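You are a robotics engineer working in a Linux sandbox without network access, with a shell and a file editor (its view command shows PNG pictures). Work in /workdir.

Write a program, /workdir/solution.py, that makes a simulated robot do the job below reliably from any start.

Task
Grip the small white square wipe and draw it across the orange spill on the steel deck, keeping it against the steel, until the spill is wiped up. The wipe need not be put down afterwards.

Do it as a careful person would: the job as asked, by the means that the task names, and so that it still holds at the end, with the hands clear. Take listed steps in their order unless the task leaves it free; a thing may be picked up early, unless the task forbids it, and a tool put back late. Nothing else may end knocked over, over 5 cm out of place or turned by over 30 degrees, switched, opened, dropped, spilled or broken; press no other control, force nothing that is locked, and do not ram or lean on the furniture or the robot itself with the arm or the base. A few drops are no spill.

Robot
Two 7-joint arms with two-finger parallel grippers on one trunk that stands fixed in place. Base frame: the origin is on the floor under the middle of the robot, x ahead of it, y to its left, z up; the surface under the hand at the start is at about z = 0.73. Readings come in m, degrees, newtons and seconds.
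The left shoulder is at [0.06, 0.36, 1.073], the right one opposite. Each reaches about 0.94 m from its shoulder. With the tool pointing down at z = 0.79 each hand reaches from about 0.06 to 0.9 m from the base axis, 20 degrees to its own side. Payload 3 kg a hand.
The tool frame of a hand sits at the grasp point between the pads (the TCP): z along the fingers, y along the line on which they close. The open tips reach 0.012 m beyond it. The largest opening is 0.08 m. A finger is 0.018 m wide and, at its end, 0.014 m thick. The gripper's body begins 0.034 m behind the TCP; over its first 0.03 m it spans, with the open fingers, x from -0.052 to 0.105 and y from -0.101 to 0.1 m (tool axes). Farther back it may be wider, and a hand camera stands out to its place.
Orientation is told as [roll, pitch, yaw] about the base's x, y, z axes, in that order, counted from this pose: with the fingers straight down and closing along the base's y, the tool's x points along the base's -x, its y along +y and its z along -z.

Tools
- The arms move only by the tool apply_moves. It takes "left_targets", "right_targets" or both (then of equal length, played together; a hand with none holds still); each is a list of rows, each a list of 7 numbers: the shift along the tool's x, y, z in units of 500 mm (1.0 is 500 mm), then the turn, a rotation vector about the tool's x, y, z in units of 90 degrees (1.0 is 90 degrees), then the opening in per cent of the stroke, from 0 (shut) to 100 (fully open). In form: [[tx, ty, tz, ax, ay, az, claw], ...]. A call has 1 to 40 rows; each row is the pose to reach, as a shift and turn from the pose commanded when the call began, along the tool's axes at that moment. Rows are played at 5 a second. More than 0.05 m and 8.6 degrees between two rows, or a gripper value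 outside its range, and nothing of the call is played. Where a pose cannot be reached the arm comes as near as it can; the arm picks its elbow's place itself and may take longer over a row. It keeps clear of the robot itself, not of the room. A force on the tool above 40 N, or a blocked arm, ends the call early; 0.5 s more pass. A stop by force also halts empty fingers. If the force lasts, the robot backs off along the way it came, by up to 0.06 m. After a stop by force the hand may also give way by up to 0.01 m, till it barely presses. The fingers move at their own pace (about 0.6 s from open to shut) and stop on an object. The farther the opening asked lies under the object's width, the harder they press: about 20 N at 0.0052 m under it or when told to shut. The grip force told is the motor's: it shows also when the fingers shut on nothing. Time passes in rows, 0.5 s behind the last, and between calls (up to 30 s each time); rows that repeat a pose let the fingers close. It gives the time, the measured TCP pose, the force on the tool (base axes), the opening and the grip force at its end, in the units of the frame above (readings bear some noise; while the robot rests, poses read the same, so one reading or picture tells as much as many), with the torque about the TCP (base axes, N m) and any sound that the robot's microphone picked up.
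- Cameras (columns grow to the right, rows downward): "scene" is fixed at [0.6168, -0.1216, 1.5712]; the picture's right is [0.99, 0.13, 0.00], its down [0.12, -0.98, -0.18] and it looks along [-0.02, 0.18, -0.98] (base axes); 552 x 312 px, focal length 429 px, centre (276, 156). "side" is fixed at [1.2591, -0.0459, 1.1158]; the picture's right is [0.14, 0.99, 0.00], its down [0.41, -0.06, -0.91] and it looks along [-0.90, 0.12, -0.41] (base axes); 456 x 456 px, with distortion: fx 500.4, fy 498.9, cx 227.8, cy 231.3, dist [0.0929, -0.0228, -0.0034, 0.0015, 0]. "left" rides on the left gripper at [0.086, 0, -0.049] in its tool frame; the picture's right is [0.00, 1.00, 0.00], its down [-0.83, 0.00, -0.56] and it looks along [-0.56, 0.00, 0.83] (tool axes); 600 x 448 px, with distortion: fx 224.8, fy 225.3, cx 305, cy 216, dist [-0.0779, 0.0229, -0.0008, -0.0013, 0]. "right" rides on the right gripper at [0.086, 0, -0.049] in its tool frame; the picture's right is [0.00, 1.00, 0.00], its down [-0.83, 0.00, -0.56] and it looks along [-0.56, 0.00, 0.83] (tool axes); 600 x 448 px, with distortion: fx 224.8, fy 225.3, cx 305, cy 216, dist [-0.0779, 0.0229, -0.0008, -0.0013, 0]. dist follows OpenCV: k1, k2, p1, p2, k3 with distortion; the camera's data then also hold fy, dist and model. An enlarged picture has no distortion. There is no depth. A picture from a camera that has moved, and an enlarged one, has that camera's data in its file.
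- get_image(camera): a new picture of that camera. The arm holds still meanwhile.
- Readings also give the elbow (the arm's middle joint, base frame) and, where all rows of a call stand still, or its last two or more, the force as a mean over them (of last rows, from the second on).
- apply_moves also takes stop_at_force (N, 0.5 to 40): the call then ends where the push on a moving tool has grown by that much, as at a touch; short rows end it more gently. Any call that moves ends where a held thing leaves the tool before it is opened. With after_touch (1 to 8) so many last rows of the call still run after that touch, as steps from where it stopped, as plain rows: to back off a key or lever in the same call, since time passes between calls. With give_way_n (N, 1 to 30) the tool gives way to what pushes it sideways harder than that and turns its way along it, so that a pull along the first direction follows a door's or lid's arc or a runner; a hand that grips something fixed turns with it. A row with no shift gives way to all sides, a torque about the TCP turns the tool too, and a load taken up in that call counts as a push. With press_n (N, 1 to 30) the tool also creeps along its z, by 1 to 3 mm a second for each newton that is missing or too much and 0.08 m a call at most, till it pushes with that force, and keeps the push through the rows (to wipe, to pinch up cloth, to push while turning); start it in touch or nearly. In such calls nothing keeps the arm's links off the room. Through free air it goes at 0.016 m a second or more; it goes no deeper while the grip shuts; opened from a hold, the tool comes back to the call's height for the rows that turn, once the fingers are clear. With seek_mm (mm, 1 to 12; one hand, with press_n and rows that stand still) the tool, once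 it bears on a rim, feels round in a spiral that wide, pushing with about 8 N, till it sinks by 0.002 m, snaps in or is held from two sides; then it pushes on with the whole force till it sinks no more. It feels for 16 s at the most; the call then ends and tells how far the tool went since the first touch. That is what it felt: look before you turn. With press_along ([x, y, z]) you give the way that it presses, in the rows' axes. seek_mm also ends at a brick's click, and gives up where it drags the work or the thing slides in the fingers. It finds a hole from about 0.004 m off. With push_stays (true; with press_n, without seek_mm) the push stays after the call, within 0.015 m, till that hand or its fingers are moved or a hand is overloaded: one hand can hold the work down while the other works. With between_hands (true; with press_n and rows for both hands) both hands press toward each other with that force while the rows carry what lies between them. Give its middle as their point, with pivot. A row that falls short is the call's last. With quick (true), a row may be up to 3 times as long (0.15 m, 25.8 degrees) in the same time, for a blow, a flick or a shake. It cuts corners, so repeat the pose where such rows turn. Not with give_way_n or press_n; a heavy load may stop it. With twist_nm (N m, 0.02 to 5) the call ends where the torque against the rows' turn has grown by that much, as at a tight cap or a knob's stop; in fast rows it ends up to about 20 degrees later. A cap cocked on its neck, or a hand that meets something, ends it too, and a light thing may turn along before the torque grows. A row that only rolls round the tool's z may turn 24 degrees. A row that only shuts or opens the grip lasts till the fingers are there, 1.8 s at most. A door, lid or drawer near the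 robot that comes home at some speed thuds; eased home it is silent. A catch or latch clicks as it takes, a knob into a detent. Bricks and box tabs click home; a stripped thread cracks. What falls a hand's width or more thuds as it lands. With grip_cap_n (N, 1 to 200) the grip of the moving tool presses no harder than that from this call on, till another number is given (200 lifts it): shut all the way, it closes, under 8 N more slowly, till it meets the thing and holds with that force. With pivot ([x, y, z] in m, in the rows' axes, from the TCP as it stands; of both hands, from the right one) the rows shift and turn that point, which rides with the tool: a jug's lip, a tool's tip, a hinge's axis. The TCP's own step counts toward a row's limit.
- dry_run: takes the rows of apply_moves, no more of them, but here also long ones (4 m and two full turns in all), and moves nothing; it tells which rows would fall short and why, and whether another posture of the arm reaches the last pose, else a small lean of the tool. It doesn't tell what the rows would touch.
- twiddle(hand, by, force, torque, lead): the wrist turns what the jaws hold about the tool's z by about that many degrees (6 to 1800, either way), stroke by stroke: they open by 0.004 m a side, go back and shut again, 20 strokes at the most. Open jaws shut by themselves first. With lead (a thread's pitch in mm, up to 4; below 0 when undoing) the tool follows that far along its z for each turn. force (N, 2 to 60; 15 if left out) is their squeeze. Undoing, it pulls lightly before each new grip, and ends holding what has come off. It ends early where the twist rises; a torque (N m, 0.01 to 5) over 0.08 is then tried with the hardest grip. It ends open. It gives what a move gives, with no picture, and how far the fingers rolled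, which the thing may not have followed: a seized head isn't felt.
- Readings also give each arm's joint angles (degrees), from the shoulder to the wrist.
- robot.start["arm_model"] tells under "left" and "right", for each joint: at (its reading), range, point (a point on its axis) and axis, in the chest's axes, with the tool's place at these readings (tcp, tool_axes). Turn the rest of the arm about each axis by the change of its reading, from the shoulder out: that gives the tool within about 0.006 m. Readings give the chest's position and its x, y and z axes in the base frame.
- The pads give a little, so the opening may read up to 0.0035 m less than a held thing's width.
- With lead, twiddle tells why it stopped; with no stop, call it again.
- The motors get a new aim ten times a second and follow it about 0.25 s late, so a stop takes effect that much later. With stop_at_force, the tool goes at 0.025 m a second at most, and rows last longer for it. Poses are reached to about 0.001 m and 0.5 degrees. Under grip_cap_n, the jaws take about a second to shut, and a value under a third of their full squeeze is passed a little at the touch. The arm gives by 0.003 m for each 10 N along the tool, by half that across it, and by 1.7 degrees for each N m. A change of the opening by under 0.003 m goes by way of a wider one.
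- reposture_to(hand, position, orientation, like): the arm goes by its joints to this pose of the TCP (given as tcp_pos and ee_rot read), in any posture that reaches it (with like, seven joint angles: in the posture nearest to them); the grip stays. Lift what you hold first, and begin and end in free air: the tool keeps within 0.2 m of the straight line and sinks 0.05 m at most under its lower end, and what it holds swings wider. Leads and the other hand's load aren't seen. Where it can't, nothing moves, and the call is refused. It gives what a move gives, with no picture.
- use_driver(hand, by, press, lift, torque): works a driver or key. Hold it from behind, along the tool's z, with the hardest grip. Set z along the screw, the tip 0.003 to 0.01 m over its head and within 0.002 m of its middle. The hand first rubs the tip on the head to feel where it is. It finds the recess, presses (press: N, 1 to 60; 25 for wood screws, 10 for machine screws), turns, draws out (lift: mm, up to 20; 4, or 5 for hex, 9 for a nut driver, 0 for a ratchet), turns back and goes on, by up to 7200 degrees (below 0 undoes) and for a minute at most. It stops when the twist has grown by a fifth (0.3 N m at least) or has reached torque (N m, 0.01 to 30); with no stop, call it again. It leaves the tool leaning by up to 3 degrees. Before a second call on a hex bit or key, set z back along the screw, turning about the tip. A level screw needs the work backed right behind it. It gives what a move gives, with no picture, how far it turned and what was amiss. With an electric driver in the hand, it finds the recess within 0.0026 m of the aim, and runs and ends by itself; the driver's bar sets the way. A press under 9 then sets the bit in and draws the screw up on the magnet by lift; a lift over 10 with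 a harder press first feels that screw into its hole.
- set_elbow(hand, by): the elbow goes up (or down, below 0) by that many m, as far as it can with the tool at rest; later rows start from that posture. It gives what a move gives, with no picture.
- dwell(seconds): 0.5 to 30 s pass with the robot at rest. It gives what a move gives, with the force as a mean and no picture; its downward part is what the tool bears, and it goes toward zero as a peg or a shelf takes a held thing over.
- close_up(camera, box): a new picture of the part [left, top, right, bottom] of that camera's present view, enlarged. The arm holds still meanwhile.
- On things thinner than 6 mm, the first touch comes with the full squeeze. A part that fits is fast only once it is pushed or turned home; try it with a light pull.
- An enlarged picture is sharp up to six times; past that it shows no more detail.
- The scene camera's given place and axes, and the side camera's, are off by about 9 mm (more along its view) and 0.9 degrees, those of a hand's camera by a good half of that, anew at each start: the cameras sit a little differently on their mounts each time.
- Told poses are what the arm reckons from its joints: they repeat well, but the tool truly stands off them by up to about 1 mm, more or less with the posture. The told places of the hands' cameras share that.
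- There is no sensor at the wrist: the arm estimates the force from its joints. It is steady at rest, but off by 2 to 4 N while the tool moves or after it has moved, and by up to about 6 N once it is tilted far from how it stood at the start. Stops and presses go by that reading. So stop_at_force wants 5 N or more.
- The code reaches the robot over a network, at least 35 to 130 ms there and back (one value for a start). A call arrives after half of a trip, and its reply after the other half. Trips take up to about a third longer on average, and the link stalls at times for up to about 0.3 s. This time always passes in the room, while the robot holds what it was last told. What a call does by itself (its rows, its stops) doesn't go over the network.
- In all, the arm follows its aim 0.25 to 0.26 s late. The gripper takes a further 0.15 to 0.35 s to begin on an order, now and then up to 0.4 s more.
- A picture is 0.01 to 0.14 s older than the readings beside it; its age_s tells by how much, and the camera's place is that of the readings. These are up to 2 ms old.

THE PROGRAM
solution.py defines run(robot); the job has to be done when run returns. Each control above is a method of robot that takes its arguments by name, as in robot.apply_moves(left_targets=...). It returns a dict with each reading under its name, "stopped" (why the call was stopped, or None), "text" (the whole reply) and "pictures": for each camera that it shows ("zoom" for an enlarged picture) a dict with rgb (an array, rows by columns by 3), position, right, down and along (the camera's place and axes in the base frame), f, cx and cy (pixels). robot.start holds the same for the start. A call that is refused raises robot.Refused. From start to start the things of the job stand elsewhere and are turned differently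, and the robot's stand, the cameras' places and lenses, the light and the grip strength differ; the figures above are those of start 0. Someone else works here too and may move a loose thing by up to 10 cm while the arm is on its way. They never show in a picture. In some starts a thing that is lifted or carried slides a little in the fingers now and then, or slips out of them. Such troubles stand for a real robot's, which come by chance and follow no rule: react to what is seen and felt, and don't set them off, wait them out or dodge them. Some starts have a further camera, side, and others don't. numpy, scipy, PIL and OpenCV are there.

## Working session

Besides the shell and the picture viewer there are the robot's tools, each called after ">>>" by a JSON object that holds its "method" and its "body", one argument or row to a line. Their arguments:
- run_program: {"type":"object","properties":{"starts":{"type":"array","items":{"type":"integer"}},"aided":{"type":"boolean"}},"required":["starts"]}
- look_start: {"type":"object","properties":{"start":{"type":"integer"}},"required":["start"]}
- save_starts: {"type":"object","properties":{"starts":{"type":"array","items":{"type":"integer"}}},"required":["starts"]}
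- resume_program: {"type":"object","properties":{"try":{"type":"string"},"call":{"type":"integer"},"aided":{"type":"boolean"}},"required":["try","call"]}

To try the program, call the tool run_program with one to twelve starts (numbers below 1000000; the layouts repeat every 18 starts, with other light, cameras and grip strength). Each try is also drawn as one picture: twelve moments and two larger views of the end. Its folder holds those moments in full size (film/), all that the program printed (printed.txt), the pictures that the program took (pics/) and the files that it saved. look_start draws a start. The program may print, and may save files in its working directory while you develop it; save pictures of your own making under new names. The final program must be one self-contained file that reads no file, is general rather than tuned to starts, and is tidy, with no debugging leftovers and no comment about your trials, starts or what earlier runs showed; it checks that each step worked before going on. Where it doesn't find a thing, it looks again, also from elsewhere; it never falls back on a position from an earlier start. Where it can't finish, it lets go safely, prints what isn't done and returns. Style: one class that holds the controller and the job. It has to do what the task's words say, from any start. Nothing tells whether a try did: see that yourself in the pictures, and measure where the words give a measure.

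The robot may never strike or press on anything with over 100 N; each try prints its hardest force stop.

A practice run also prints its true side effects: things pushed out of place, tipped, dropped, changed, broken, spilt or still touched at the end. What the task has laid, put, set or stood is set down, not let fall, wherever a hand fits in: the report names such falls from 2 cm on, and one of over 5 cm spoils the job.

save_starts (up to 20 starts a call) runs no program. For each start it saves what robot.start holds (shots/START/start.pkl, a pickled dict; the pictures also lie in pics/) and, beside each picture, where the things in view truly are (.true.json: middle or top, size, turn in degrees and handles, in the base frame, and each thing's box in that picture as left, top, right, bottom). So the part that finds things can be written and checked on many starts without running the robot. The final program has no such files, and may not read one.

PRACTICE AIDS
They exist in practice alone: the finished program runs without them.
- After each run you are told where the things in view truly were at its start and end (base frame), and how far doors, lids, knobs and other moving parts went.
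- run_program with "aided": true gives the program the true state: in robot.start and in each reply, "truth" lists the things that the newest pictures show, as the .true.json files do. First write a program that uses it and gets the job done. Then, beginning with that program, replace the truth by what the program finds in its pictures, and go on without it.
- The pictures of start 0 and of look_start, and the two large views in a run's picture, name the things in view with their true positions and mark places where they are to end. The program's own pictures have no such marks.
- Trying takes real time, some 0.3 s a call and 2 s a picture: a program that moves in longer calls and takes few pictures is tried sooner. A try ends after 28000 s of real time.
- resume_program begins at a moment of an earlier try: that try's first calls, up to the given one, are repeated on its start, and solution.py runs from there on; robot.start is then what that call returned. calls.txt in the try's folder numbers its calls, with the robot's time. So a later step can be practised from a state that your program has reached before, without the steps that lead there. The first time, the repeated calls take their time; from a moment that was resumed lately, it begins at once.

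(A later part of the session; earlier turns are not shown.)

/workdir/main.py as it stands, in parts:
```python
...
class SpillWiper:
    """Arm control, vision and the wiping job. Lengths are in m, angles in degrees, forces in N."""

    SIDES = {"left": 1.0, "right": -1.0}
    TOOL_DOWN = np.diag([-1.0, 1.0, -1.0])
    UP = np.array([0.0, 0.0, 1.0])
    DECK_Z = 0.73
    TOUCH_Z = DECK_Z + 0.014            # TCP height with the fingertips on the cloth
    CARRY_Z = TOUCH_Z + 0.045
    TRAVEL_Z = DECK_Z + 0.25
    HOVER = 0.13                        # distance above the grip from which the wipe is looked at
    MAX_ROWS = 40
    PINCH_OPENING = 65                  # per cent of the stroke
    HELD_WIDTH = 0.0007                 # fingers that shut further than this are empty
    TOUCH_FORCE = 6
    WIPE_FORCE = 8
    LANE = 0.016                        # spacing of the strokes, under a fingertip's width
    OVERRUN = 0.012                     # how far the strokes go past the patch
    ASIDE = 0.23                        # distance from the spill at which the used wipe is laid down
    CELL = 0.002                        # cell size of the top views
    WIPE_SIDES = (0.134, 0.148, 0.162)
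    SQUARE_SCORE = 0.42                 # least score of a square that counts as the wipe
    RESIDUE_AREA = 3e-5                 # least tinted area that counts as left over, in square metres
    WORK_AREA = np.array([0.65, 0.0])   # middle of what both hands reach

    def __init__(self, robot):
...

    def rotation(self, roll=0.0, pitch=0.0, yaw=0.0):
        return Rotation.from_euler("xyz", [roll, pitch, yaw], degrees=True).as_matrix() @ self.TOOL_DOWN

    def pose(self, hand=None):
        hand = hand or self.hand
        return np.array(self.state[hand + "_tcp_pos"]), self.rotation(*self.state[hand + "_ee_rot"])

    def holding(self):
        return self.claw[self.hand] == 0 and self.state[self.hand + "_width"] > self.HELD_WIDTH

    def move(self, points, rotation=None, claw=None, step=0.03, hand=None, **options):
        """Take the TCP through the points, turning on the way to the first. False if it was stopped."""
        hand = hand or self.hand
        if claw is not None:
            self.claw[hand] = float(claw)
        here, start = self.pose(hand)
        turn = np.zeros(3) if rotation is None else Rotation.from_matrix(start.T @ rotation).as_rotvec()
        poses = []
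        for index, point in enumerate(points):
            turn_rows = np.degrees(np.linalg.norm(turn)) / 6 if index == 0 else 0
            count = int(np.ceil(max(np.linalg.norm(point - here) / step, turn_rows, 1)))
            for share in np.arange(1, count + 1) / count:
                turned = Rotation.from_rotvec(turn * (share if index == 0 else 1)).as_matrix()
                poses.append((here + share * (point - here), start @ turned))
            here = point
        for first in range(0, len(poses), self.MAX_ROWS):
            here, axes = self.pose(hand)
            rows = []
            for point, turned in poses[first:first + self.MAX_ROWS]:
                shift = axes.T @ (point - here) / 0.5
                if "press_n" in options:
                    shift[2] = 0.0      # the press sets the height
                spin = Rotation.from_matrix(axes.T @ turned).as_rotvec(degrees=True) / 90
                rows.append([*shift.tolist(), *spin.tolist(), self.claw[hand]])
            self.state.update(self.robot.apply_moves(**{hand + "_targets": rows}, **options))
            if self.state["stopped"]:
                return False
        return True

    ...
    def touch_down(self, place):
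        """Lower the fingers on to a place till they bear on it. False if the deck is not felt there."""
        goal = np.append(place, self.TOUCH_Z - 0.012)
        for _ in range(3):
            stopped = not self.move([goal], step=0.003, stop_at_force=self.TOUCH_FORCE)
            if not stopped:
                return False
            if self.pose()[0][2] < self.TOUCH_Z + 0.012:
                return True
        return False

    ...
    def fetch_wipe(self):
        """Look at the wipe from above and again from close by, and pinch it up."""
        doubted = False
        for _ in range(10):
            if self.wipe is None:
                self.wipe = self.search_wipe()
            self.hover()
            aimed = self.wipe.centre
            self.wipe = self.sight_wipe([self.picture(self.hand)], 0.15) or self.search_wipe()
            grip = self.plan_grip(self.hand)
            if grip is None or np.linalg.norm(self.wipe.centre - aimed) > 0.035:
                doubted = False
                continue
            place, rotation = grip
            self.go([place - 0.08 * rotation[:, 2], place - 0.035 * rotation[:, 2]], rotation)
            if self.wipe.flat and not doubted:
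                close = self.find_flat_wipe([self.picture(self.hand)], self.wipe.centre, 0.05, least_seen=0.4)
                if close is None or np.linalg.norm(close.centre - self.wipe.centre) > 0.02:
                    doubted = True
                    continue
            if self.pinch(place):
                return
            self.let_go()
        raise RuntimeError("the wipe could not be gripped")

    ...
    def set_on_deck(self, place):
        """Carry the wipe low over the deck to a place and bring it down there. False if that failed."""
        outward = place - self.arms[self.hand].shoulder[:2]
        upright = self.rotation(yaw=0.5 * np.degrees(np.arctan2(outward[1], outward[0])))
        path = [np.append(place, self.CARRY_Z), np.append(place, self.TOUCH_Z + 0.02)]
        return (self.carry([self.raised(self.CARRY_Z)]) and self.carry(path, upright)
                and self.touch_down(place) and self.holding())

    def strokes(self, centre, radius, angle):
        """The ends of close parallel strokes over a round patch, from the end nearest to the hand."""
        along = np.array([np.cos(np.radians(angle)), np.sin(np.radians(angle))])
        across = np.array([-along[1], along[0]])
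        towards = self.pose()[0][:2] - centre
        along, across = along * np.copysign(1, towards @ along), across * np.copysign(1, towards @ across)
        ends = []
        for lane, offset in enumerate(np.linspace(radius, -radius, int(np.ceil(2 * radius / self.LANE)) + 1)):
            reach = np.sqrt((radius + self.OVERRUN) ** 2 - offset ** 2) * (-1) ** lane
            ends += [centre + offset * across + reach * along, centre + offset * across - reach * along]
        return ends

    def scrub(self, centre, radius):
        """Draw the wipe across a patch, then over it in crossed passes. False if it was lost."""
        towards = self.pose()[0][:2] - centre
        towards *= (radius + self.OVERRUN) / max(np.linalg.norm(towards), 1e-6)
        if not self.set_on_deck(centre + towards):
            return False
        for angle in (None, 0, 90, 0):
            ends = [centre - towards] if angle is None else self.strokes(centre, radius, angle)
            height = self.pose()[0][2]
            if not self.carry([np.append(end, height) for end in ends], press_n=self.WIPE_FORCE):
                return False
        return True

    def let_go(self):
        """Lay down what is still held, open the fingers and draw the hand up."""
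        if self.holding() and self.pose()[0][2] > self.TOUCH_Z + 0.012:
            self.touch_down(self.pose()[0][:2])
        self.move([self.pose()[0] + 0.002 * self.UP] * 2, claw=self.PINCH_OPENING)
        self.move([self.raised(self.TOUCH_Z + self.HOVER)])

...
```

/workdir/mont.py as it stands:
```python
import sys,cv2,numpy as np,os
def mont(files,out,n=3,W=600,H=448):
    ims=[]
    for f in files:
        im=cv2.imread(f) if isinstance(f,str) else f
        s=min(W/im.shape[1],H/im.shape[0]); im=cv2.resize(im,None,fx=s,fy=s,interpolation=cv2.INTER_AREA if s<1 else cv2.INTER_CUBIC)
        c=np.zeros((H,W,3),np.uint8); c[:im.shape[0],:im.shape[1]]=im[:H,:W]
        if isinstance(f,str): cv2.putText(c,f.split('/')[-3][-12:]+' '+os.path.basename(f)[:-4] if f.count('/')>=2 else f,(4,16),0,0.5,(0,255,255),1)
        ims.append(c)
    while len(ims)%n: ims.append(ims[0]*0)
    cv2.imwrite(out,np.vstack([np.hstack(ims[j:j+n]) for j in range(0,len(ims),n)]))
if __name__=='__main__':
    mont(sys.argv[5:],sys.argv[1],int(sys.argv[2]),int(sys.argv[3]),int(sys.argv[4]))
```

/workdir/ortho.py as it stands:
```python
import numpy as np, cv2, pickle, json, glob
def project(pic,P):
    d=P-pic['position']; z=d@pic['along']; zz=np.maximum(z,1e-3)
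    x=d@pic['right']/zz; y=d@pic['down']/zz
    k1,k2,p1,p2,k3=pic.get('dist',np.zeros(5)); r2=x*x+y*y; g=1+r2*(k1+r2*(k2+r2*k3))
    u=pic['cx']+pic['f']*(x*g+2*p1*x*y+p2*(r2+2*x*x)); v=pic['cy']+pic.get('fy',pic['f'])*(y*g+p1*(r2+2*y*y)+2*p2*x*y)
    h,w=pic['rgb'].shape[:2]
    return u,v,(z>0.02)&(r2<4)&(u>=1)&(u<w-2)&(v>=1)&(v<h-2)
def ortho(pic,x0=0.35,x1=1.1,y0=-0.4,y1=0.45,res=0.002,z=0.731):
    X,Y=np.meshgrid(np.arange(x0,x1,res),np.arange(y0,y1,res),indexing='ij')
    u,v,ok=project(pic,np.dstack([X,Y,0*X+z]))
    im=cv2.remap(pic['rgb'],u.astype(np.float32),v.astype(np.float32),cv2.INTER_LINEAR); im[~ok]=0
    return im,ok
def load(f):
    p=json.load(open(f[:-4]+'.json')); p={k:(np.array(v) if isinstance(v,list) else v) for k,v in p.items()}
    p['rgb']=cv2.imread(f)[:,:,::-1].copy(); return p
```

>>> {"method": "run_program", "body": {
  "starts": [9,11,31,23,16,33]
}}

```text
start 9: the program ran to its end; ended at 96 s after 36 calls; force stops 0; side effects: none; picture: runs/010_start9/film.png
truly, at the start (base frame, m): lint-free wipe middle [0.825, 0.087, 0.731], its own corners [[0.752, 0.166, 0.731], [0.748, 0.019, 0.732], [0.895, 0.011, 0.731], [0.899, 0.158, 0.731]], 100% lying open; glass tube middle [0.8, -0.236, 0.788], turned -90.0 degrees; glass tube middle [0.8, -0.308, 0.788], turned -90.0 degrees; blue tube stand middle [0.8, -0.31, 0.755], turned -90.0 degrees; pipette comb middle [0.8, 0.34, 0.815], turned -90.0 degrees; glass tube middle [0.953, -0.211, 1.01], turned -90.0 degrees; glass tube middle [0.953, -0.24, 1.01], turned -90.0 degrees; glass tube middle [0.953, -0.183, 1.01], turned -90.0 degrees; glass tube middle [0.953, -0.268, 1.01], turned -90.0 degrees; glass tube middle [0.953, -0.155, 1.01], turned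 -90.0 degrees; hex key middle [0.912, -0.1, 0.732], turned -70.0 degrees; glass tube middle [0.953, -0.126, 1.01], turned -90.0 degrees; glass tube middle [0.953, -0.098, 1.01], turned -90.0 degrees
truly, at the end (base frame, m): lint-free wipe middle [0.638, 0.229, 0.737], its own corners [[0.566, 0.277, 0.732], [0.573, 0.206, 0.731], [0.713, 0.18, 0.731], [0.66, 0.227, 0.731]], 49% lying open; pipette comb middle [0.8, 0.34, 0.815], turned -90.0 degrees; glass tube middle [0.8, -0.308, 0.788], turned -90.0 degrees; digital scale tare button middle [0.779, 0.545, 0.749], slid to -0.0 (shut 0.0, open 0.002); glass tube middle [0.8, -0.236, 0.788], turned -90.0 degrees; blue tube stand middle [0.8, -0.31, 0.755], turned -90.0 degrees; reject pot middle [0.815, -0.55, 0.773], turned -90.0 degrees
truly, parts that move: digital scale tare button slides from 0 (shut) to 2 (open) mm: -0 at the start, -0 to -0 on the way, -0 at the end; far left machine door turns from 0 (shut) to 100 (open) degrees: 0 at the start, 0 to 0 on the way, 0 at the end; middle left machine door turns from 0 (shut) to 100 (open) degrees: 0 at the start, 0 to 0 on the way, 0 at the end
FAULT ('hand', 'right')
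The spill is wiped up.

start 11: the program ran to its end; ended at 109 s after 45 calls; force stops 0; side effects: none; picture: runs/010_start11/film.png
truly, at the start (base frame, m): lint-free wipe middle [0.775, 0.087, 0.731], its own corners [[0.702, 0.166, 0.731], [0.698, 0.018, 0.732], [0.845, 0.011, 0.731], [0.849, 0.158, 0.731]], 100% lying open; pipette comb middle [0.75, 0.34, 0.815], turned -90.0 degrees; glass tube middle [0.75, -0.236, 0.788], turned -90.0 degrees; glass tube middle [0.75, -0.308, 0.788], turned -90.0 degrees; blue tube stand middle [0.75, -0.31, 0.755], turned -90.0 degrees; digital scale tare button middle [0.729, 0.545, 0.749], slid to -0.0 (shut 0.0, open 0.002); glass tube middle [0.903, -0.155, 1.01], turned -90.0 degrees; glass tube middle [0.903, -0.126, 1.01], turned -90.0 degrees; glass tube middle [0.903, -0.183, 1.01], turned -90.0 degrees; glass tube middle [0.903, -0.098, 1.01], turned -90.0 degrees; glass tube middle [0.903, -0.212, 1.01], turned -90.0 degrees; hex key middle [0.904, -0.1, 0.732], turned -70.0 degrees
truly, at the end (base frame, m): lint-free wipe middle [0.558, 0.227, 0.741], its own corners [[0.508, 0.215, 0.731], [0.526, 0.186, 0.731], [0.613, 0.17, 0.735], [0.576, 0.277, 0.731]], 38% lying open; pipette comb middle [0.75, 0.34, 0.815], turned -90.0 degrees; glass tube middle [0.75, -0.308, 0.788], turned -90.0 degrees; digital scale tare button middle [0.729, 0.545, 0.749], slid to -0.0 (shut 0.0, open 0.002); glass tube middle [0.75, -0.236, 0.788], turned -90.0 degrees; blue tube stand middle [0.75, -0.31, 0.755], turned -90.0 degrees; reject pot middle [0.765, -0.55, 0.773], turned -90.0 degrees; glass tube middle [0.905, -0.407, 0.955], turned -90.0 degrees; glass tube middle [0.905,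 -0.435, 0.955], turned -90.0 degrees; glass tube middle [0.905, -0.378, 0.955], turned -90.0 degrees
truly, parts that move: digital scale tare button slides from 0 (shut) to 2 (open) mm: -0 at the start, -0 to -0 on the way, -0 at the end; lift column slides from 0 (shut) to 120 (open) mm: -0 at the start, -0 to -0 on the way, -0 at the end; far left machine door turns from 0 (shut) to 100 (open) degrees: 0 at the start, 0 to 0 on the way, 0 at the end; middle left machine door turns from 0 (shut) to 100 (open) degrees: 0 at the start, 0 to 0 on the way, 0 at the end
FAULT ('drag', (-0.04, 0.075))
The spill is wiped up.

start 31: the program ran to its end; ended at 138 s after 56 calls; force stops 0; side effects: none; picture: runs/010_start31/film.png
truly, at the start (base frame, m): lint-free wipe middle [0.775, 0.087, 0.731], its own corners [[0.702, 0.166, 0.731], [0.698, 0.018, 0.732], [0.845, 0.011, 0.731], [0.849, 0.158, 0.731]], 100% lying open; hex key middle [0.688, -0.1, 0.732], turned -70.0 degrees; pipette comb middle [0.75, 0.34, 0.815], turned -90.0 degrees; glass tube middle [0.75, -0.236, 0.788], turned -90.0 degrees; glass tube middle [0.75, -0.308, 0.788], turned -90.0 degrees; blue tube stand middle [0.75, -0.31, 0.755], turned -90.0 degrees; glass tube middle [0.903, -0.155, 1.01], turned -90.0 degrees; glass tube middle [0.903, -0.126, 1.01], turned -90.0 degrees; digital scale tare button middle [0.729, 0.545, 0.749], slid to -0.0 (shut 0.0, open 0.002)
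truly, at the end (base frame, m): lint-free wipe middle [0.57, 0.229, 0.74], its own corners [[0.497, 0.203, 0.731], [0.555, 0.232, 0.731], [0.639, 0.179, 0.731], [0.6, 0.285, 0.731]], 39% lying open; pipette comb middle [0.75, 0.34, 0.815], turned -90.0 degrees; glass tube middle [0.75, -0.308, 0.788], turned -90.0 degrees; digital scale tare button middle [0.729, 0.545, 0.749], slid to -0.0 (shut 0.0, open 0.002); glass tube middle [0.75, -0.236, 0.788], turned -90.0 degrees; blue tube stand middle [0.75, -0.31, 0.755], turned -90.0 degrees; reject pot middle [0.765, -0.55, 0.773], turned -90.0 degrees; glass tube middle [0.905, -0.407, 0.955], turned -90.0 degrees; glass tube middle [0.905, -0.435, 0.955], turned -90.0 degrees; glass tube middle [0.905, -0.378, 0.955], turned -90.0 degrees
truly, parts that move: digital scale tare button slides from 0 (shut) to 2 (open) mm: -0 at the start, -0 to -0 on the way, -0 at the end; lift column slides from 0 (shut) to 120 (open) mm: -0 at the start, -0 to -0 on the way, -0 at the end; far left machine door turns from 0 (shut) to 100 (open) degrees: 0 at the start, 0 to 0 on the way, 0 at the end; middle left machine door turns from 0 (shut) to 100 (open) degrees: 0 at the start, 0 to 0 on the way, 0 at the end
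FAULT ('drop', 6, 0.9)
The spill is wiped up.

start 23: the program ran to its end; ended at 161 s after 62 calls; force stops 0; side effects: none; picture: runs/010_start23/film.png
truly, at the start (base frame, m): lint-free wipe middle [0.725, 0.087, 0.731], its own corners [[0.652, 0.166, 0.731], [0.648, 0.018, 0.732], [0.795, 0.011, 0.731], [0.799, 0.158, 0.731]], 100% lying open; glass tube middle [0.7, -0.236, 0.788], turned -90.0 degrees; pipette comb middle [0.7, 0.34, 0.815], turned -90.0 degrees; glass tube middle [0.7, -0.308, 0.788], turned -90.0 degrees; hex key middle [0.634, -0.1, 0.732], turned -70.0 degrees; blue tube stand middle [0.7, -0.31, 0.755], turned -90.0 degrees; glass tube middle [0.853, -0.126, 1.01], turned -90.0 degrees; digital scale tare button middle [0.679, 0.545, 0.749], slid to -0.0 (shut 0.0, open 0.002); glass tube middle [0.853, -0.098, 1.01], turned -90.0 degrees; multiwell plate middle [0.931, -0.183, 0.989], turned -90.0 degrees; plate carrier middle [0.931, -0.309, 0.968], turned to 0.0 degrees (shut 0.0, open 180.0); reject pot middle [0.715, -0.55, 0.773], turned -90.0 degrees; digital scale middle [0.765, 0.6, 0.739], turned -90.0 degrees; lift column middle [0.931, -0.309, 0.72], slid to -0.0 (shut 0.0, open 0.12)
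truly, at the end (base frame, m): lint-free wipe middle [0.523, 0.237, 0.736], its own corners [[0.432, 0.25, 0.731], [0.494, 0.257, 0.731], [0.612, 0.251, 0.732], [0.534, 0.28, 0.732]], 43% lying open; pipette comb middle [0.7, 0.34, 0.815], turned -90.0 degrees; glass tube middle [0.7, -0.308, 0.788], turned -90.0 degrees; digital scale tare button middle [0.679, 0.545, 0.749], slid to -0.0 (shut 0.0, open 0.002); glass tube middle [0.7, -0.236, 0.788], turned -90.0 degrees; blue tube stand middle [0.7, -0.31, 0.755], turned -90.0 degrees; reject pot middle [0.715, -0.55, 0.773], turned -90.0 degrees; glass tube middle [0.855, -0.407, 0.955], turned -90.0 degrees; glass tube middle [0.855, -0.435, 0.955], turned -90.0 degrees; glass tube middle [0.855, -0.378, 0.955], turned -90.0 degrees; glass tube middle [0.855, -0.464, 0.955], turned -90.0 degrees; glass tube middle [0.855, -0.35, 0.955], turned -90.0 degrees; glass tube middle [0.855, -0.492, 0.955], turned -90.0 degrees; glass tube middle [0.855, -0.52, 0.955], turned -90.0 degrees; hex key middle [0.634, -0.1, 0.732], turned -70.0 degrees; glass tube middle [0.885, -0.492, 0.955], turned -90.0 degrees
truly, parts that move: digital scale tare button slides from 0 (shut) to 2 (open) mm: -0 at the start, -0 to -0 on the way, -0 at the end; plate carrier turns from 0 (shut) to 180 (open) degrees: 0 at the start, 0 to 0 on the way, 0 at the end; lift column slides from 0 (shut) to 120 (open) mm: -0 at the start, -0 to -0 on the way, -0 at the end
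FAULT ('drop', 9, 0.25)
The spill is wiped up.

start 16: the program ran to its end; ended at 168 s after 99 calls; force stops 0; side effects: wipe was laid on the spill, not wiped over it; picture: runs/010_start16/film.png
truly, at the start (base frame, m): lint-free wipe middle [0.775, 0.037, 0.731], its own corners [[0.702, 0.116, 0.731], [0.698, -0.031, 0.732], [0.845, -0.039, 0.731], [0.849, 0.108, 0.731]], 100% lying open; pipette comb middle [0.75, 0.29, 0.815], turned -90.0 degrees; glass tube middle [0.75, -0.286, 0.788], turned -90.0 degrees; glass tube middle [0.75, -0.358, 0.788], turned -90.0 degrees; glass tube middle [0.903, -0.261, 1.01], turned -90.0 degrees; glass tube middle [0.903, -0.29, 1.01], turned -90.0 degrees; glass tube middle [0.903, -0.233, 1.01], turned -90.0 degrees; glass tube middle [0.903, -0.318, 1.01], turned -90.0 degrees; glass tube middle [0.903, -0.205, 1.01], turned -90.0 degrees; blue tube stand middle [0.75, -0.36, 0.755], turned -90.0 degrees; glass tube middle [0.903, -0.176, 1.01], turned -90.0 degrees; glass tube middle [0.903, -0.148, 1.01], turned -90.0 degrees; glass tube middle [0.905, -0.4, 0.955], turned -90.0 degrees; glass tube middle [0.905, -0.428, 0.955], turned -90.0 degrees; digital scale tare button middle [0.729, 0.495, 0.749], slid to -0.0 (shut 0.0, open 0.002); glass tube middle [0.905, -0.457, 0.955], turned -90.0 degrees
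truly, at the end (base frame, m): lint-free wipe middle [0.769, 0.045, 0.738], its own corners [[0.683, 0.083, 0.731], [0.717, 0.036, 0.731], [0.853, 0.008, 0.731], [0.785, 0.043, 0.733]], 46% lying open; glass tube middle [0.75, -0.358, 0.788], turned -90.0 degrees; pipette comb middle [0.75, 0.29, 0.815], turned -90.0 degrees; glass tube middle [0.75, -0.286, 0.788], turned -90.0 degrees; digital scale tare button middle [0.729, 0.495, 0.749], slid to -0.0 (shut 0.0, open 0.002); blue tube stand middle [0.75, -0.36, 0.755], turned -90.0 degrees; reject pot middle [0.765, -0.6, 0.773], turned -90.0 degrees; glass tube middle [0.905, -0.4, 0.955], turned -90.0 degrees; glass tube middle [0.905, -0.428, 0.955], turned -90.0 degrees; glass tube middle [0.905, -0.457, 0.955], turned -90.0 degrees
truly, parts that move: digital scale tare button slides from 0 (shut) to 2 (open) mm: -0 at the start, -0 to -0 on the way, -0 at the end; lift column slides from 0 (shut) to 120 (open) mm: -0 at the start, -0 to -0 on the way, -0 at the end
FAULT ('nogrip',)
Not done, the spill may still be there: the wipe could not be gripped.

start 33: the program ran to its end; ended at 117 s after 55 calls; force stops 0; side effects: none; picture: runs/010_start33/film.png
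truly, at the start (base frame, m): lint-free wipe middle [0.825, 0.037, 0.731], its own corners [[0.752, 0.116, 0.731], [0.748, -0.032, 0.732], [0.895, -0.039, 0.731], [0.899, 0.108, 0.731]], 100% lying open; pipette comb middle [0.8, 0.29, 0.815], turned -90.0 degrees; glass tube middle [0.8, -0.286, 0.788], turned -90.0 degrees; glass tube middle [0.8, -0.358, 0.788], turned -90.0 degrees; hex key middle [0.727, -0.15, 0.732], turned -70.0 degrees; digital scale tare button middle [0.779, 0.495, 0.749], slid to -0.0 (shut 0.0, open 0.002); blue tube stand middle [0.8, -0.36, 0.755], turned -90.0 degrees; glass tube middle [0.953, -0.262, 1.01], turned -90.0 degrees; glass tube middle [0.953, -0.233, 1.01], turned -90.0 degrees; digital scale middle [0.865, 0.55, 0.739], turned -90.0 degrees; glass tube middle [0.953, -0.205, 1.01], turned -90.0 degrees; glass tube middle [0.953, -0.176, 1.01], turned -90.0 degrees; glass tube middle [0.955, -0.4, 0.955], turned -90.0 degrees; glass tube middle [0.953, -0.148, 1.01], turned -90.0 degrees; glass tube middle [0.955, -0.428, 0.955], turned -90.0 degrees
truly, at the end (base frame, m): lint-free wipe middle [0.634, 0.16, 0.736], its own corners [[0.557, 0.211, 0.733], [0.567, 0.139, 0.731], [0.709, 0.114, 0.731], [0.663, 0.153, 0.731]], 48% lying open; glass tube middle [0.8, -0.358, 0.788], turned -90.0 degrees; pipette comb middle [0.8, 0.29, 0.815], turned -90.0 degrees; glass tube middle [0.8, -0.286, 0.788], turned -90.0 degrees; digital scale tare button middle [0.779, 0.495, 0.749], slid to -0.0 (shut 0.0, open 0.002); blue tube stand middle [0.8, -0.36, 0.755], turned -90.0 degrees; hex key middle [0.727, -0.15, 0.732], turned -70.0 degrees
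truly, parts that move: digital scale tare button slides from 0 (shut) to 2 (open) mm: -0 at the start, -0 to -0 on the way, -0 at the end; lift column slides from 0 (shut) to 120 (open) mm: -0 at the start, -0 to -0 on the way, -0 at the end; plate carrier turns from 0 (shut) to 180 (open) degrees: 0 at the start, 0 to 0 on the way, 0 at the end; far left machine door turns from 0 (shut) to 100 (open) degrees: 0 at the start, 0 to 0 on the way, 0 at the end; middle left machine door turns from 0 (shut) to 100 (open) degrees: 0 at the start, 0 to 0 on the way, 0 at the end
FAULT ('latedrag', (-0.03, -0.085))
The spill is wiped up.
```

```bash
cd /workdir && python3 check.py runs/010_* | cut -c1-230; for s in 11 33 23; do echo == $s; awk '/DROPPED|DRAGGED/{p=1} p' runs/010_start$s/log.txt | grep -E "^(sight_wipe|search_wipe|pinch|DR|inspect)" | head -8 | cut -c1-130; done; grep -E "use_hand|^sight" runs/010_start9/log.txt
```

```text
runs/010_start11 | pinches ['True'] scrubs ['True'] inspect ['[]'] sights 2 search 0 |  FAULT ('drag', (-0.04, 0.075))
The spill is wiped up.
runs/010_start16 | pinches ['False', 'False', 'False', 'False', 'False', 'False', 'False', 'False', 'False', 'False'] scrubs [] inspect [] sights 10 search 0 |  FAULT ('nogrip',)
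Not done, the spill may still be there: the wipe could not be gripped.
runs/010_start23 | pinches ['True', 'True'] scrubs ['True', 'True'] inspect ['arr(911, 2)', '[]'] sights 2 search 0 |  FAULT ('drop', 9, 0.25)
The spill is wiped up.
runs/010_start31 | pinches ['True', 'True'] scrubs ['False', 'True'] inspect ['[]'] sights 2 search 0 |  FAULT ('drop', 6, 0.9)
The spill is wiped up.
runs/010_start33 | pinches ['False', 'True'] scrubs ['True'] inspect ['[]'] sights 3 search 0 |  FAULT ('latedrag', (-0.03, -0.085))
The spill is wiped up.
runs/010_start9 | pinches ['True'] scrubs ['True'] inspect ['[]'] sights 1 search 0 |  FAULT ('hand', 'right')
The spill is wiped up.
== 11
DRAGGED
sight_wipe {centre=[0.73, 0.141] flat=True score=0.748}
sight_wipe {centre=[0.732, 0.139] flat=True score=0.769}
pinch True
inspect []
== 33
DRAGGED
pinch False
sight_wipe {centre=[0.8, -0.034] flat=True score=0.731}
sight_wipe {centre=[0.802, -0.032] flat=True score=0.811}
pinch True
inspect []
== 23
DROPPED
inspect arr(911, 2)
sight_wipe {centre=[0.53, 0.095] flat=False score=0.976}
pinch True
inspect []
use_hand None
use_hand None
sight_wipe {centre=[0.826, 0.091] flat=True score=0.836}
```

View /workdir/view/m.png

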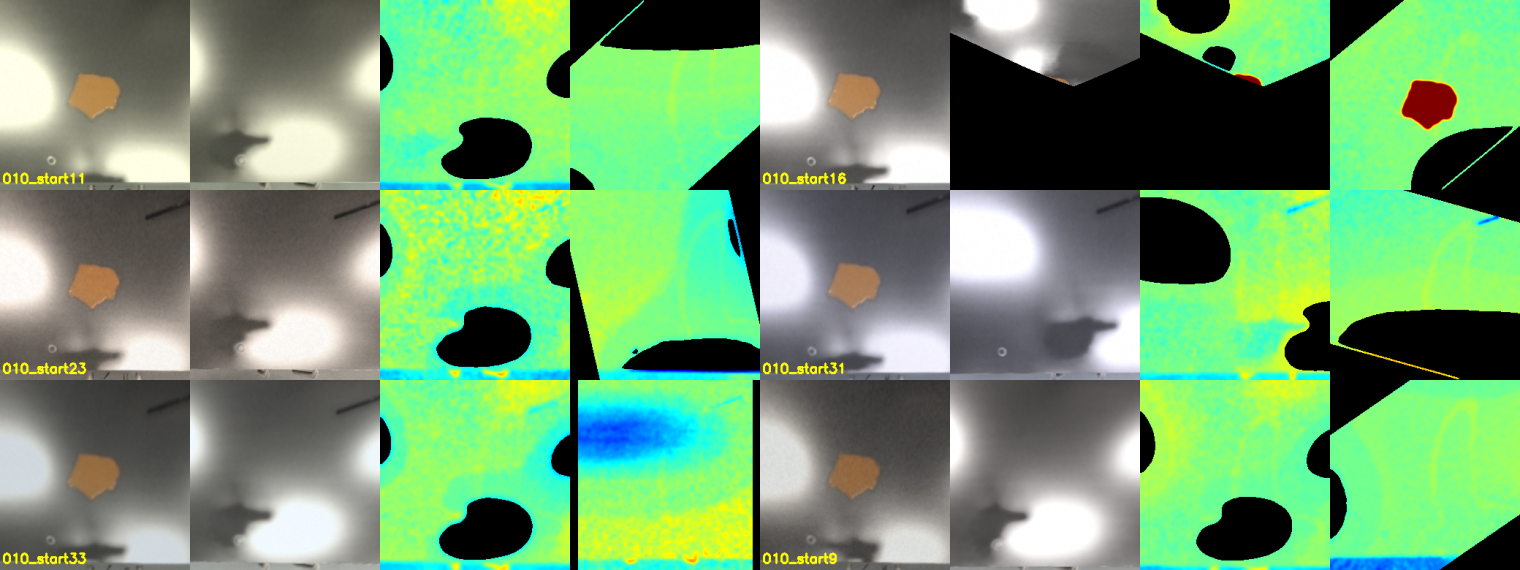

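```bash
cd /workdir && cp main.py main_v2.py && python3 - <<'E'
s=open('main.py').read()
def rep(a,b):
    global s
    assert s.count(a)==1,(s.count(a),a)
    s=s.replace(a,b)
def cut(a,b,new=''):
    global s
    i=s.index(a); k=s.index(b,i)
    s=s[:i]+new+s[k:]
rep('''    CARRY_Z = TOUCH_Z + 0.045
''','''    TOUCH_PLAY = 0.018                  # how far from that height a touch may come
    CARRY_Z = TOUCH_Z + 0.045           # low enough for a wipe that slips out to settle, not fall
''')
rep('''    OVERRUN = 0.012 ''','''    RUN_UP = 0.065                      # how far before the patch the first stroke begins
    OVERRUN = 0.012 ''')
rep("goal = np.append(place, self.TOUCH_Z - 0.012)","goal = np.append(place, self.TOUCH_Z - self.TOUCH_PLAY)")
rep('''            stopped = not self.move([goal], step=0.003, stop_at_force=self.TOUCH_FORCE)
            if not stopped:
                return False
            if self.pose()[0][2] < self.TOUCH_Z + 0.012:
                return True
''','''            if self.move([goal], step=0.003, stop_at_force=self.TOUCH_FORCE):
                return False
            if self.at_deck():
                return True
''')
rep('''    def move(self''','''    def at_deck(self):
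        return self.pose()[0][2] < self.TOUCH_Z + self.TOUCH_PLAY

    def move(self''')
rep("if self.holding() and self.pose()[0][2] > self.TOUCH_Z + 0.012:","if self.holding() and not self.at_deck():")
rep("np.append(place, self.TOUCH_Z + 0.02)]","np.append(place, self.TOUCH_Z + self.TOUCH_PLAY + 0.007)]")
cut('''        towards = self.pose()[0][:2] - centre
        towards *=''','''            height = self.pose()[0][2]''','''        offset = self.pose()[0][:2] - centre
        distance = max(np.linalg.norm(offset), 1e-6)
        if not self.set_on_deck(centre + offset * min(1.0, (radius + self.RUN_UP) / distance)):
            return False
        far_side = centre - offset * (radius + self.OVERRUN) / distance
        for angle in (None, 0, 90, 0):
            ends = [far_side] if angle is None else self.strokes(centre, radius, angle)
''')
rep('''            if self.wipe.flat and not doubted:
''','''            # A close look that disagrees sends the hand back up, once, for a better view.
            if self.wipe.flat and not doubted:
''')
rep('''    def rotation(self, roll=0.0, pitch=0.0, yaw=0.0):
''','''    def rotation(self, roll=0.0, pitch=0.0, yaw=0.0):
        """The tool's axes, as columns, for an orientation as the robot tells it."""
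''')
open('main.py','w').write(s)
E
cp main.py solution.py; awk 'length>120' solution.py; wc -l solution.py; sed -n 1,150p solution.py
```

```text
539 solution.py
"""Pinch up the white wipe and draw it over the orange spill until the steel deck is clean."""
from types import SimpleNamespace

import cv2
import numpy as np
from scipy import ndimage
from scipy.spatial.transform import Rotation


class SpillWiper:
    """Arm control, vision and the wiping job. Lengths are in m, angles in degrees, forces in N."""

    SIDES = {"left": 1.0, "right": -1.0}
    TOOL_DOWN = np.diag([-1.0, 1.0, -1.0])
    UP = np.array([0.0, 0.0, 1.0])
    DECK_Z = 0.73
    TOUCH_Z = DECK_Z + 0.014            # TCP height with the fingertips on the cloth
    TOUCH_PLAY = 0.018                  # how far from that height a touch may come
    CARRY_Z = TOUCH_Z + 0.045           # low enough for a wipe that slips out to settle, not fall
    TRAVEL_Z = DECK_Z + 0.25
    HOVER = 0.13                        # distance above the grip from which the wipe is looked at
    MAX_ROWS = 40
    PINCH_OPENING = 65                  # per cent of the stroke
    HELD_WIDTH = 0.0007                 # fingers that shut further than this are empty
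    TOUCH_FORCE = 6
    WIPE_FORCE = 8
    LANE = 0.016                        # spacing of the strokes, under a fingertip's width
    RUN_UP = 0.065                      # how far before the patch the first stroke begins
    OVERRUN = 0.012                     # how far the strokes go past the patch
    ASIDE = 0.23                        # distance from the spill at which the used wipe is laid down
    CELL = 0.002                        # cell size of the top views
    WIPE_SIDES = (0.134, 0.148, 0.162)
    SQUARE_SCORE = 0.42                 # least score of a square that counts as the wipe
    RESIDUE_AREA = 3e-5                 # least tinted area that counts as left over, in square metres
    WORK_AREA = np.array([0.65, 0.0])   # middle of what both hands reach

    def __init__(self, robot):
        self.robot = robot
        self.state = dict(robot.start)
        self.claw = {hand: 100.0 for hand in self.SIDES}
        self.arms = {hand: self.measure_arm(hand) for hand in self.SIDES}
        self.hand = None                # the working hand
        self.spill = None               # centre, radius
        self.wipe = None                # centre, flat

    # ------------------------------------------------------------------ arm control

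    def measure_arm(self, hand):
        """Shoulder place, shoulder-to-wrist reach and the wrist's place in the tool frame."""
        model = self.robot.start["arm_model"][hand]
        shoulder, elbow, wrist = (np.array(model["point"][i]) for i in (1, 3, 5))
        return SimpleNamespace(
            shoulder=self.state["chest position"] + shoulder @ np.array(self.state["chest axes"]),
            reach=np.linalg.norm(elbow - shoulder) + np.linalg.norm(wrist - elbow),
            wrist=np.array(model["tool_axes"]) @ (wrist - model["tcp"]))

    def rotation(self, roll=0.0, pitch=0.0, yaw=0.0):
        """The tool's axes, as columns, for an orientation as the robot tells it."""
        return Rotation.from_euler("xyz", [roll, pitch, yaw], degrees=True).as_matrix() @ self.TOOL_DOWN

    def pose(self, hand=None):
        hand = hand or self.hand
        return np.array(self.state[hand + "_tcp_pos"]), self.rotation(*self.state[hand + "_ee_rot"])

    def holding(self):
        return self.claw[self.hand] == 0 and self.state[self.hand + "_width"] > self.HELD_WIDTH

    def at_deck(self):
        return self.pose()[0][2] < self.TOUCH_Z + self.TOUCH_PLAY

    def move(self, points, rotation=None, claw=None, step=0.03, hand=None, **options):
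        """Take the TCP through the points, turning on the way to the first. False if it was stopped."""
        hand = hand or self.hand
        if claw is not None:
            self.claw[hand] = float(claw)
        here, start = self.pose(hand)
        turn = np.zeros(3) if rotation is None else Rotation.from_matrix(start.T @ rotation).as_rotvec()
        poses = []
        for index, point in enumerate(points):
            turn_rows = np.degrees(np.linalg.norm(turn)) / 6 if index == 0 else 0
            count = int(np.ceil(max(np.linalg.norm(point - here) / step, turn_rows, 1)))
            for share in np.arange(1, count + 1) / count:
                turned = Rotation.from_rotvec(turn * (share if index == 0 else 1)).as_matrix()
                poses.append((here + share * (point - here), start @ turned))
            here = point
        for first in range(0, len(poses), self.MAX_ROWS):
            here, axes = self.pose(hand)
            rows = []
            for point, turned in poses[first:first + self.MAX_ROWS]:
                shift = axes.T @ (point - here) / 0.5
                if "press_n" in options:
                    shift[2] = 0.0      # the press sets the height
                spin = Rotation.from_matrix(axes.T @ turned).as_rotvec(degrees=True) / 90
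                rows.append([*shift.tolist(), *spin.tolist(), self.claw[hand]])
            self.state.update(self.robot.apply_moves(**{hand + "_targets": rows}, **options))
            if self.state["stopped"]:
                return False
        return True

    def go(self, points, rotation=None, claw=None, hand=None):
        """A move of an empty hand through free air, which has to arrive."""
        self.move(points, rotation, claw, hand=hand)
        if np.linalg.norm(self.pose(hand)[0] - points[-1]) > 0.02:
            raise RuntimeError("the %s hand did not get where it was sent" % (hand or self.hand))

    def raised(self, height, hand=None):
        """The place over the hand that is at least this high."""
        here = self.pose(hand)[0]
        return np.append(here[:2], max(here[2], height))

    def rise(self, height, hand=None):
        if self.pose(hand)[0][2] < height - 0.005:
            self.go([self.raised(height, hand)], hand=hand)

    def park(self, hand):
        """Put a hand in front of its own shoulder, out of the other's way and of the cameras' view."""
        rest = np.append(self.arms[hand].shoulder[:2] + [0.4, 0.05 * self.SIDES[hand]], self.TRAVEL_Z + 0.02)
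        self.rise(self.TOUCH_Z + self.HOVER, hand)
        here = self.pose(hand)[0]
        back = np.array([min(here[0], rest[0] + 0.15), here[1], max(here[2], self.TRAVEL_Z)])
        self.go([back, rest], self.rotation(), hand=hand)

    def use_hand(self, hand):
        """Make a hand the working one and clear the other away."""
        if hand != self.hand:
            self.park("left" if hand == "right" else "right")
            self.hand = hand

    def touch_down(self, place):
        """Lower the fingers on to a place till they bear on it. False if the deck is not felt there."""
        goal = np.append(place, self.TOUCH_Z - self.TOUCH_PLAY)
        for _ in range(3):
            if self.move([goal], step=0.003, stop_at_force=self.TOUCH_FORCE):
                return False
            if self.at_deck():
                return True
        return False

    # ------------------------------------------------------------------ pictures

    def picture(self, camera):
        return self.prepared(camera, self.robot.get_image(camera=camera)["pictures"][camera])

    def prepared(self, camera, picture):
        """The picture with a mask of the pixels that the robot does not hide."""
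        clear = np.ones(picture["rgb"].shape[:2], np.uint8)
        for hand, arm in self.arms.items():
            tcp, axes = self.pose(hand)
            if hand == camera:
                tips = tcp + np.array([[0.012, y, 0.014] for y in (-0.04, 0.0, 0.04)]) @ axes.T
```

```bash
cd /workdir && python3 -c "
import random; random.seed(5)
L=list(range(18)); random.shuffle(L)
print([18*random.randrange(700,55000)+l for l in L])"; cmp main.py solution.py
```

```text
[689638, 306729, 28068, 875129, 268268, 494080, 342305, 227377, 915878, 472011, 200872, 911397, 952950, 97459, 176305, 741528, 740981, 537344]
```

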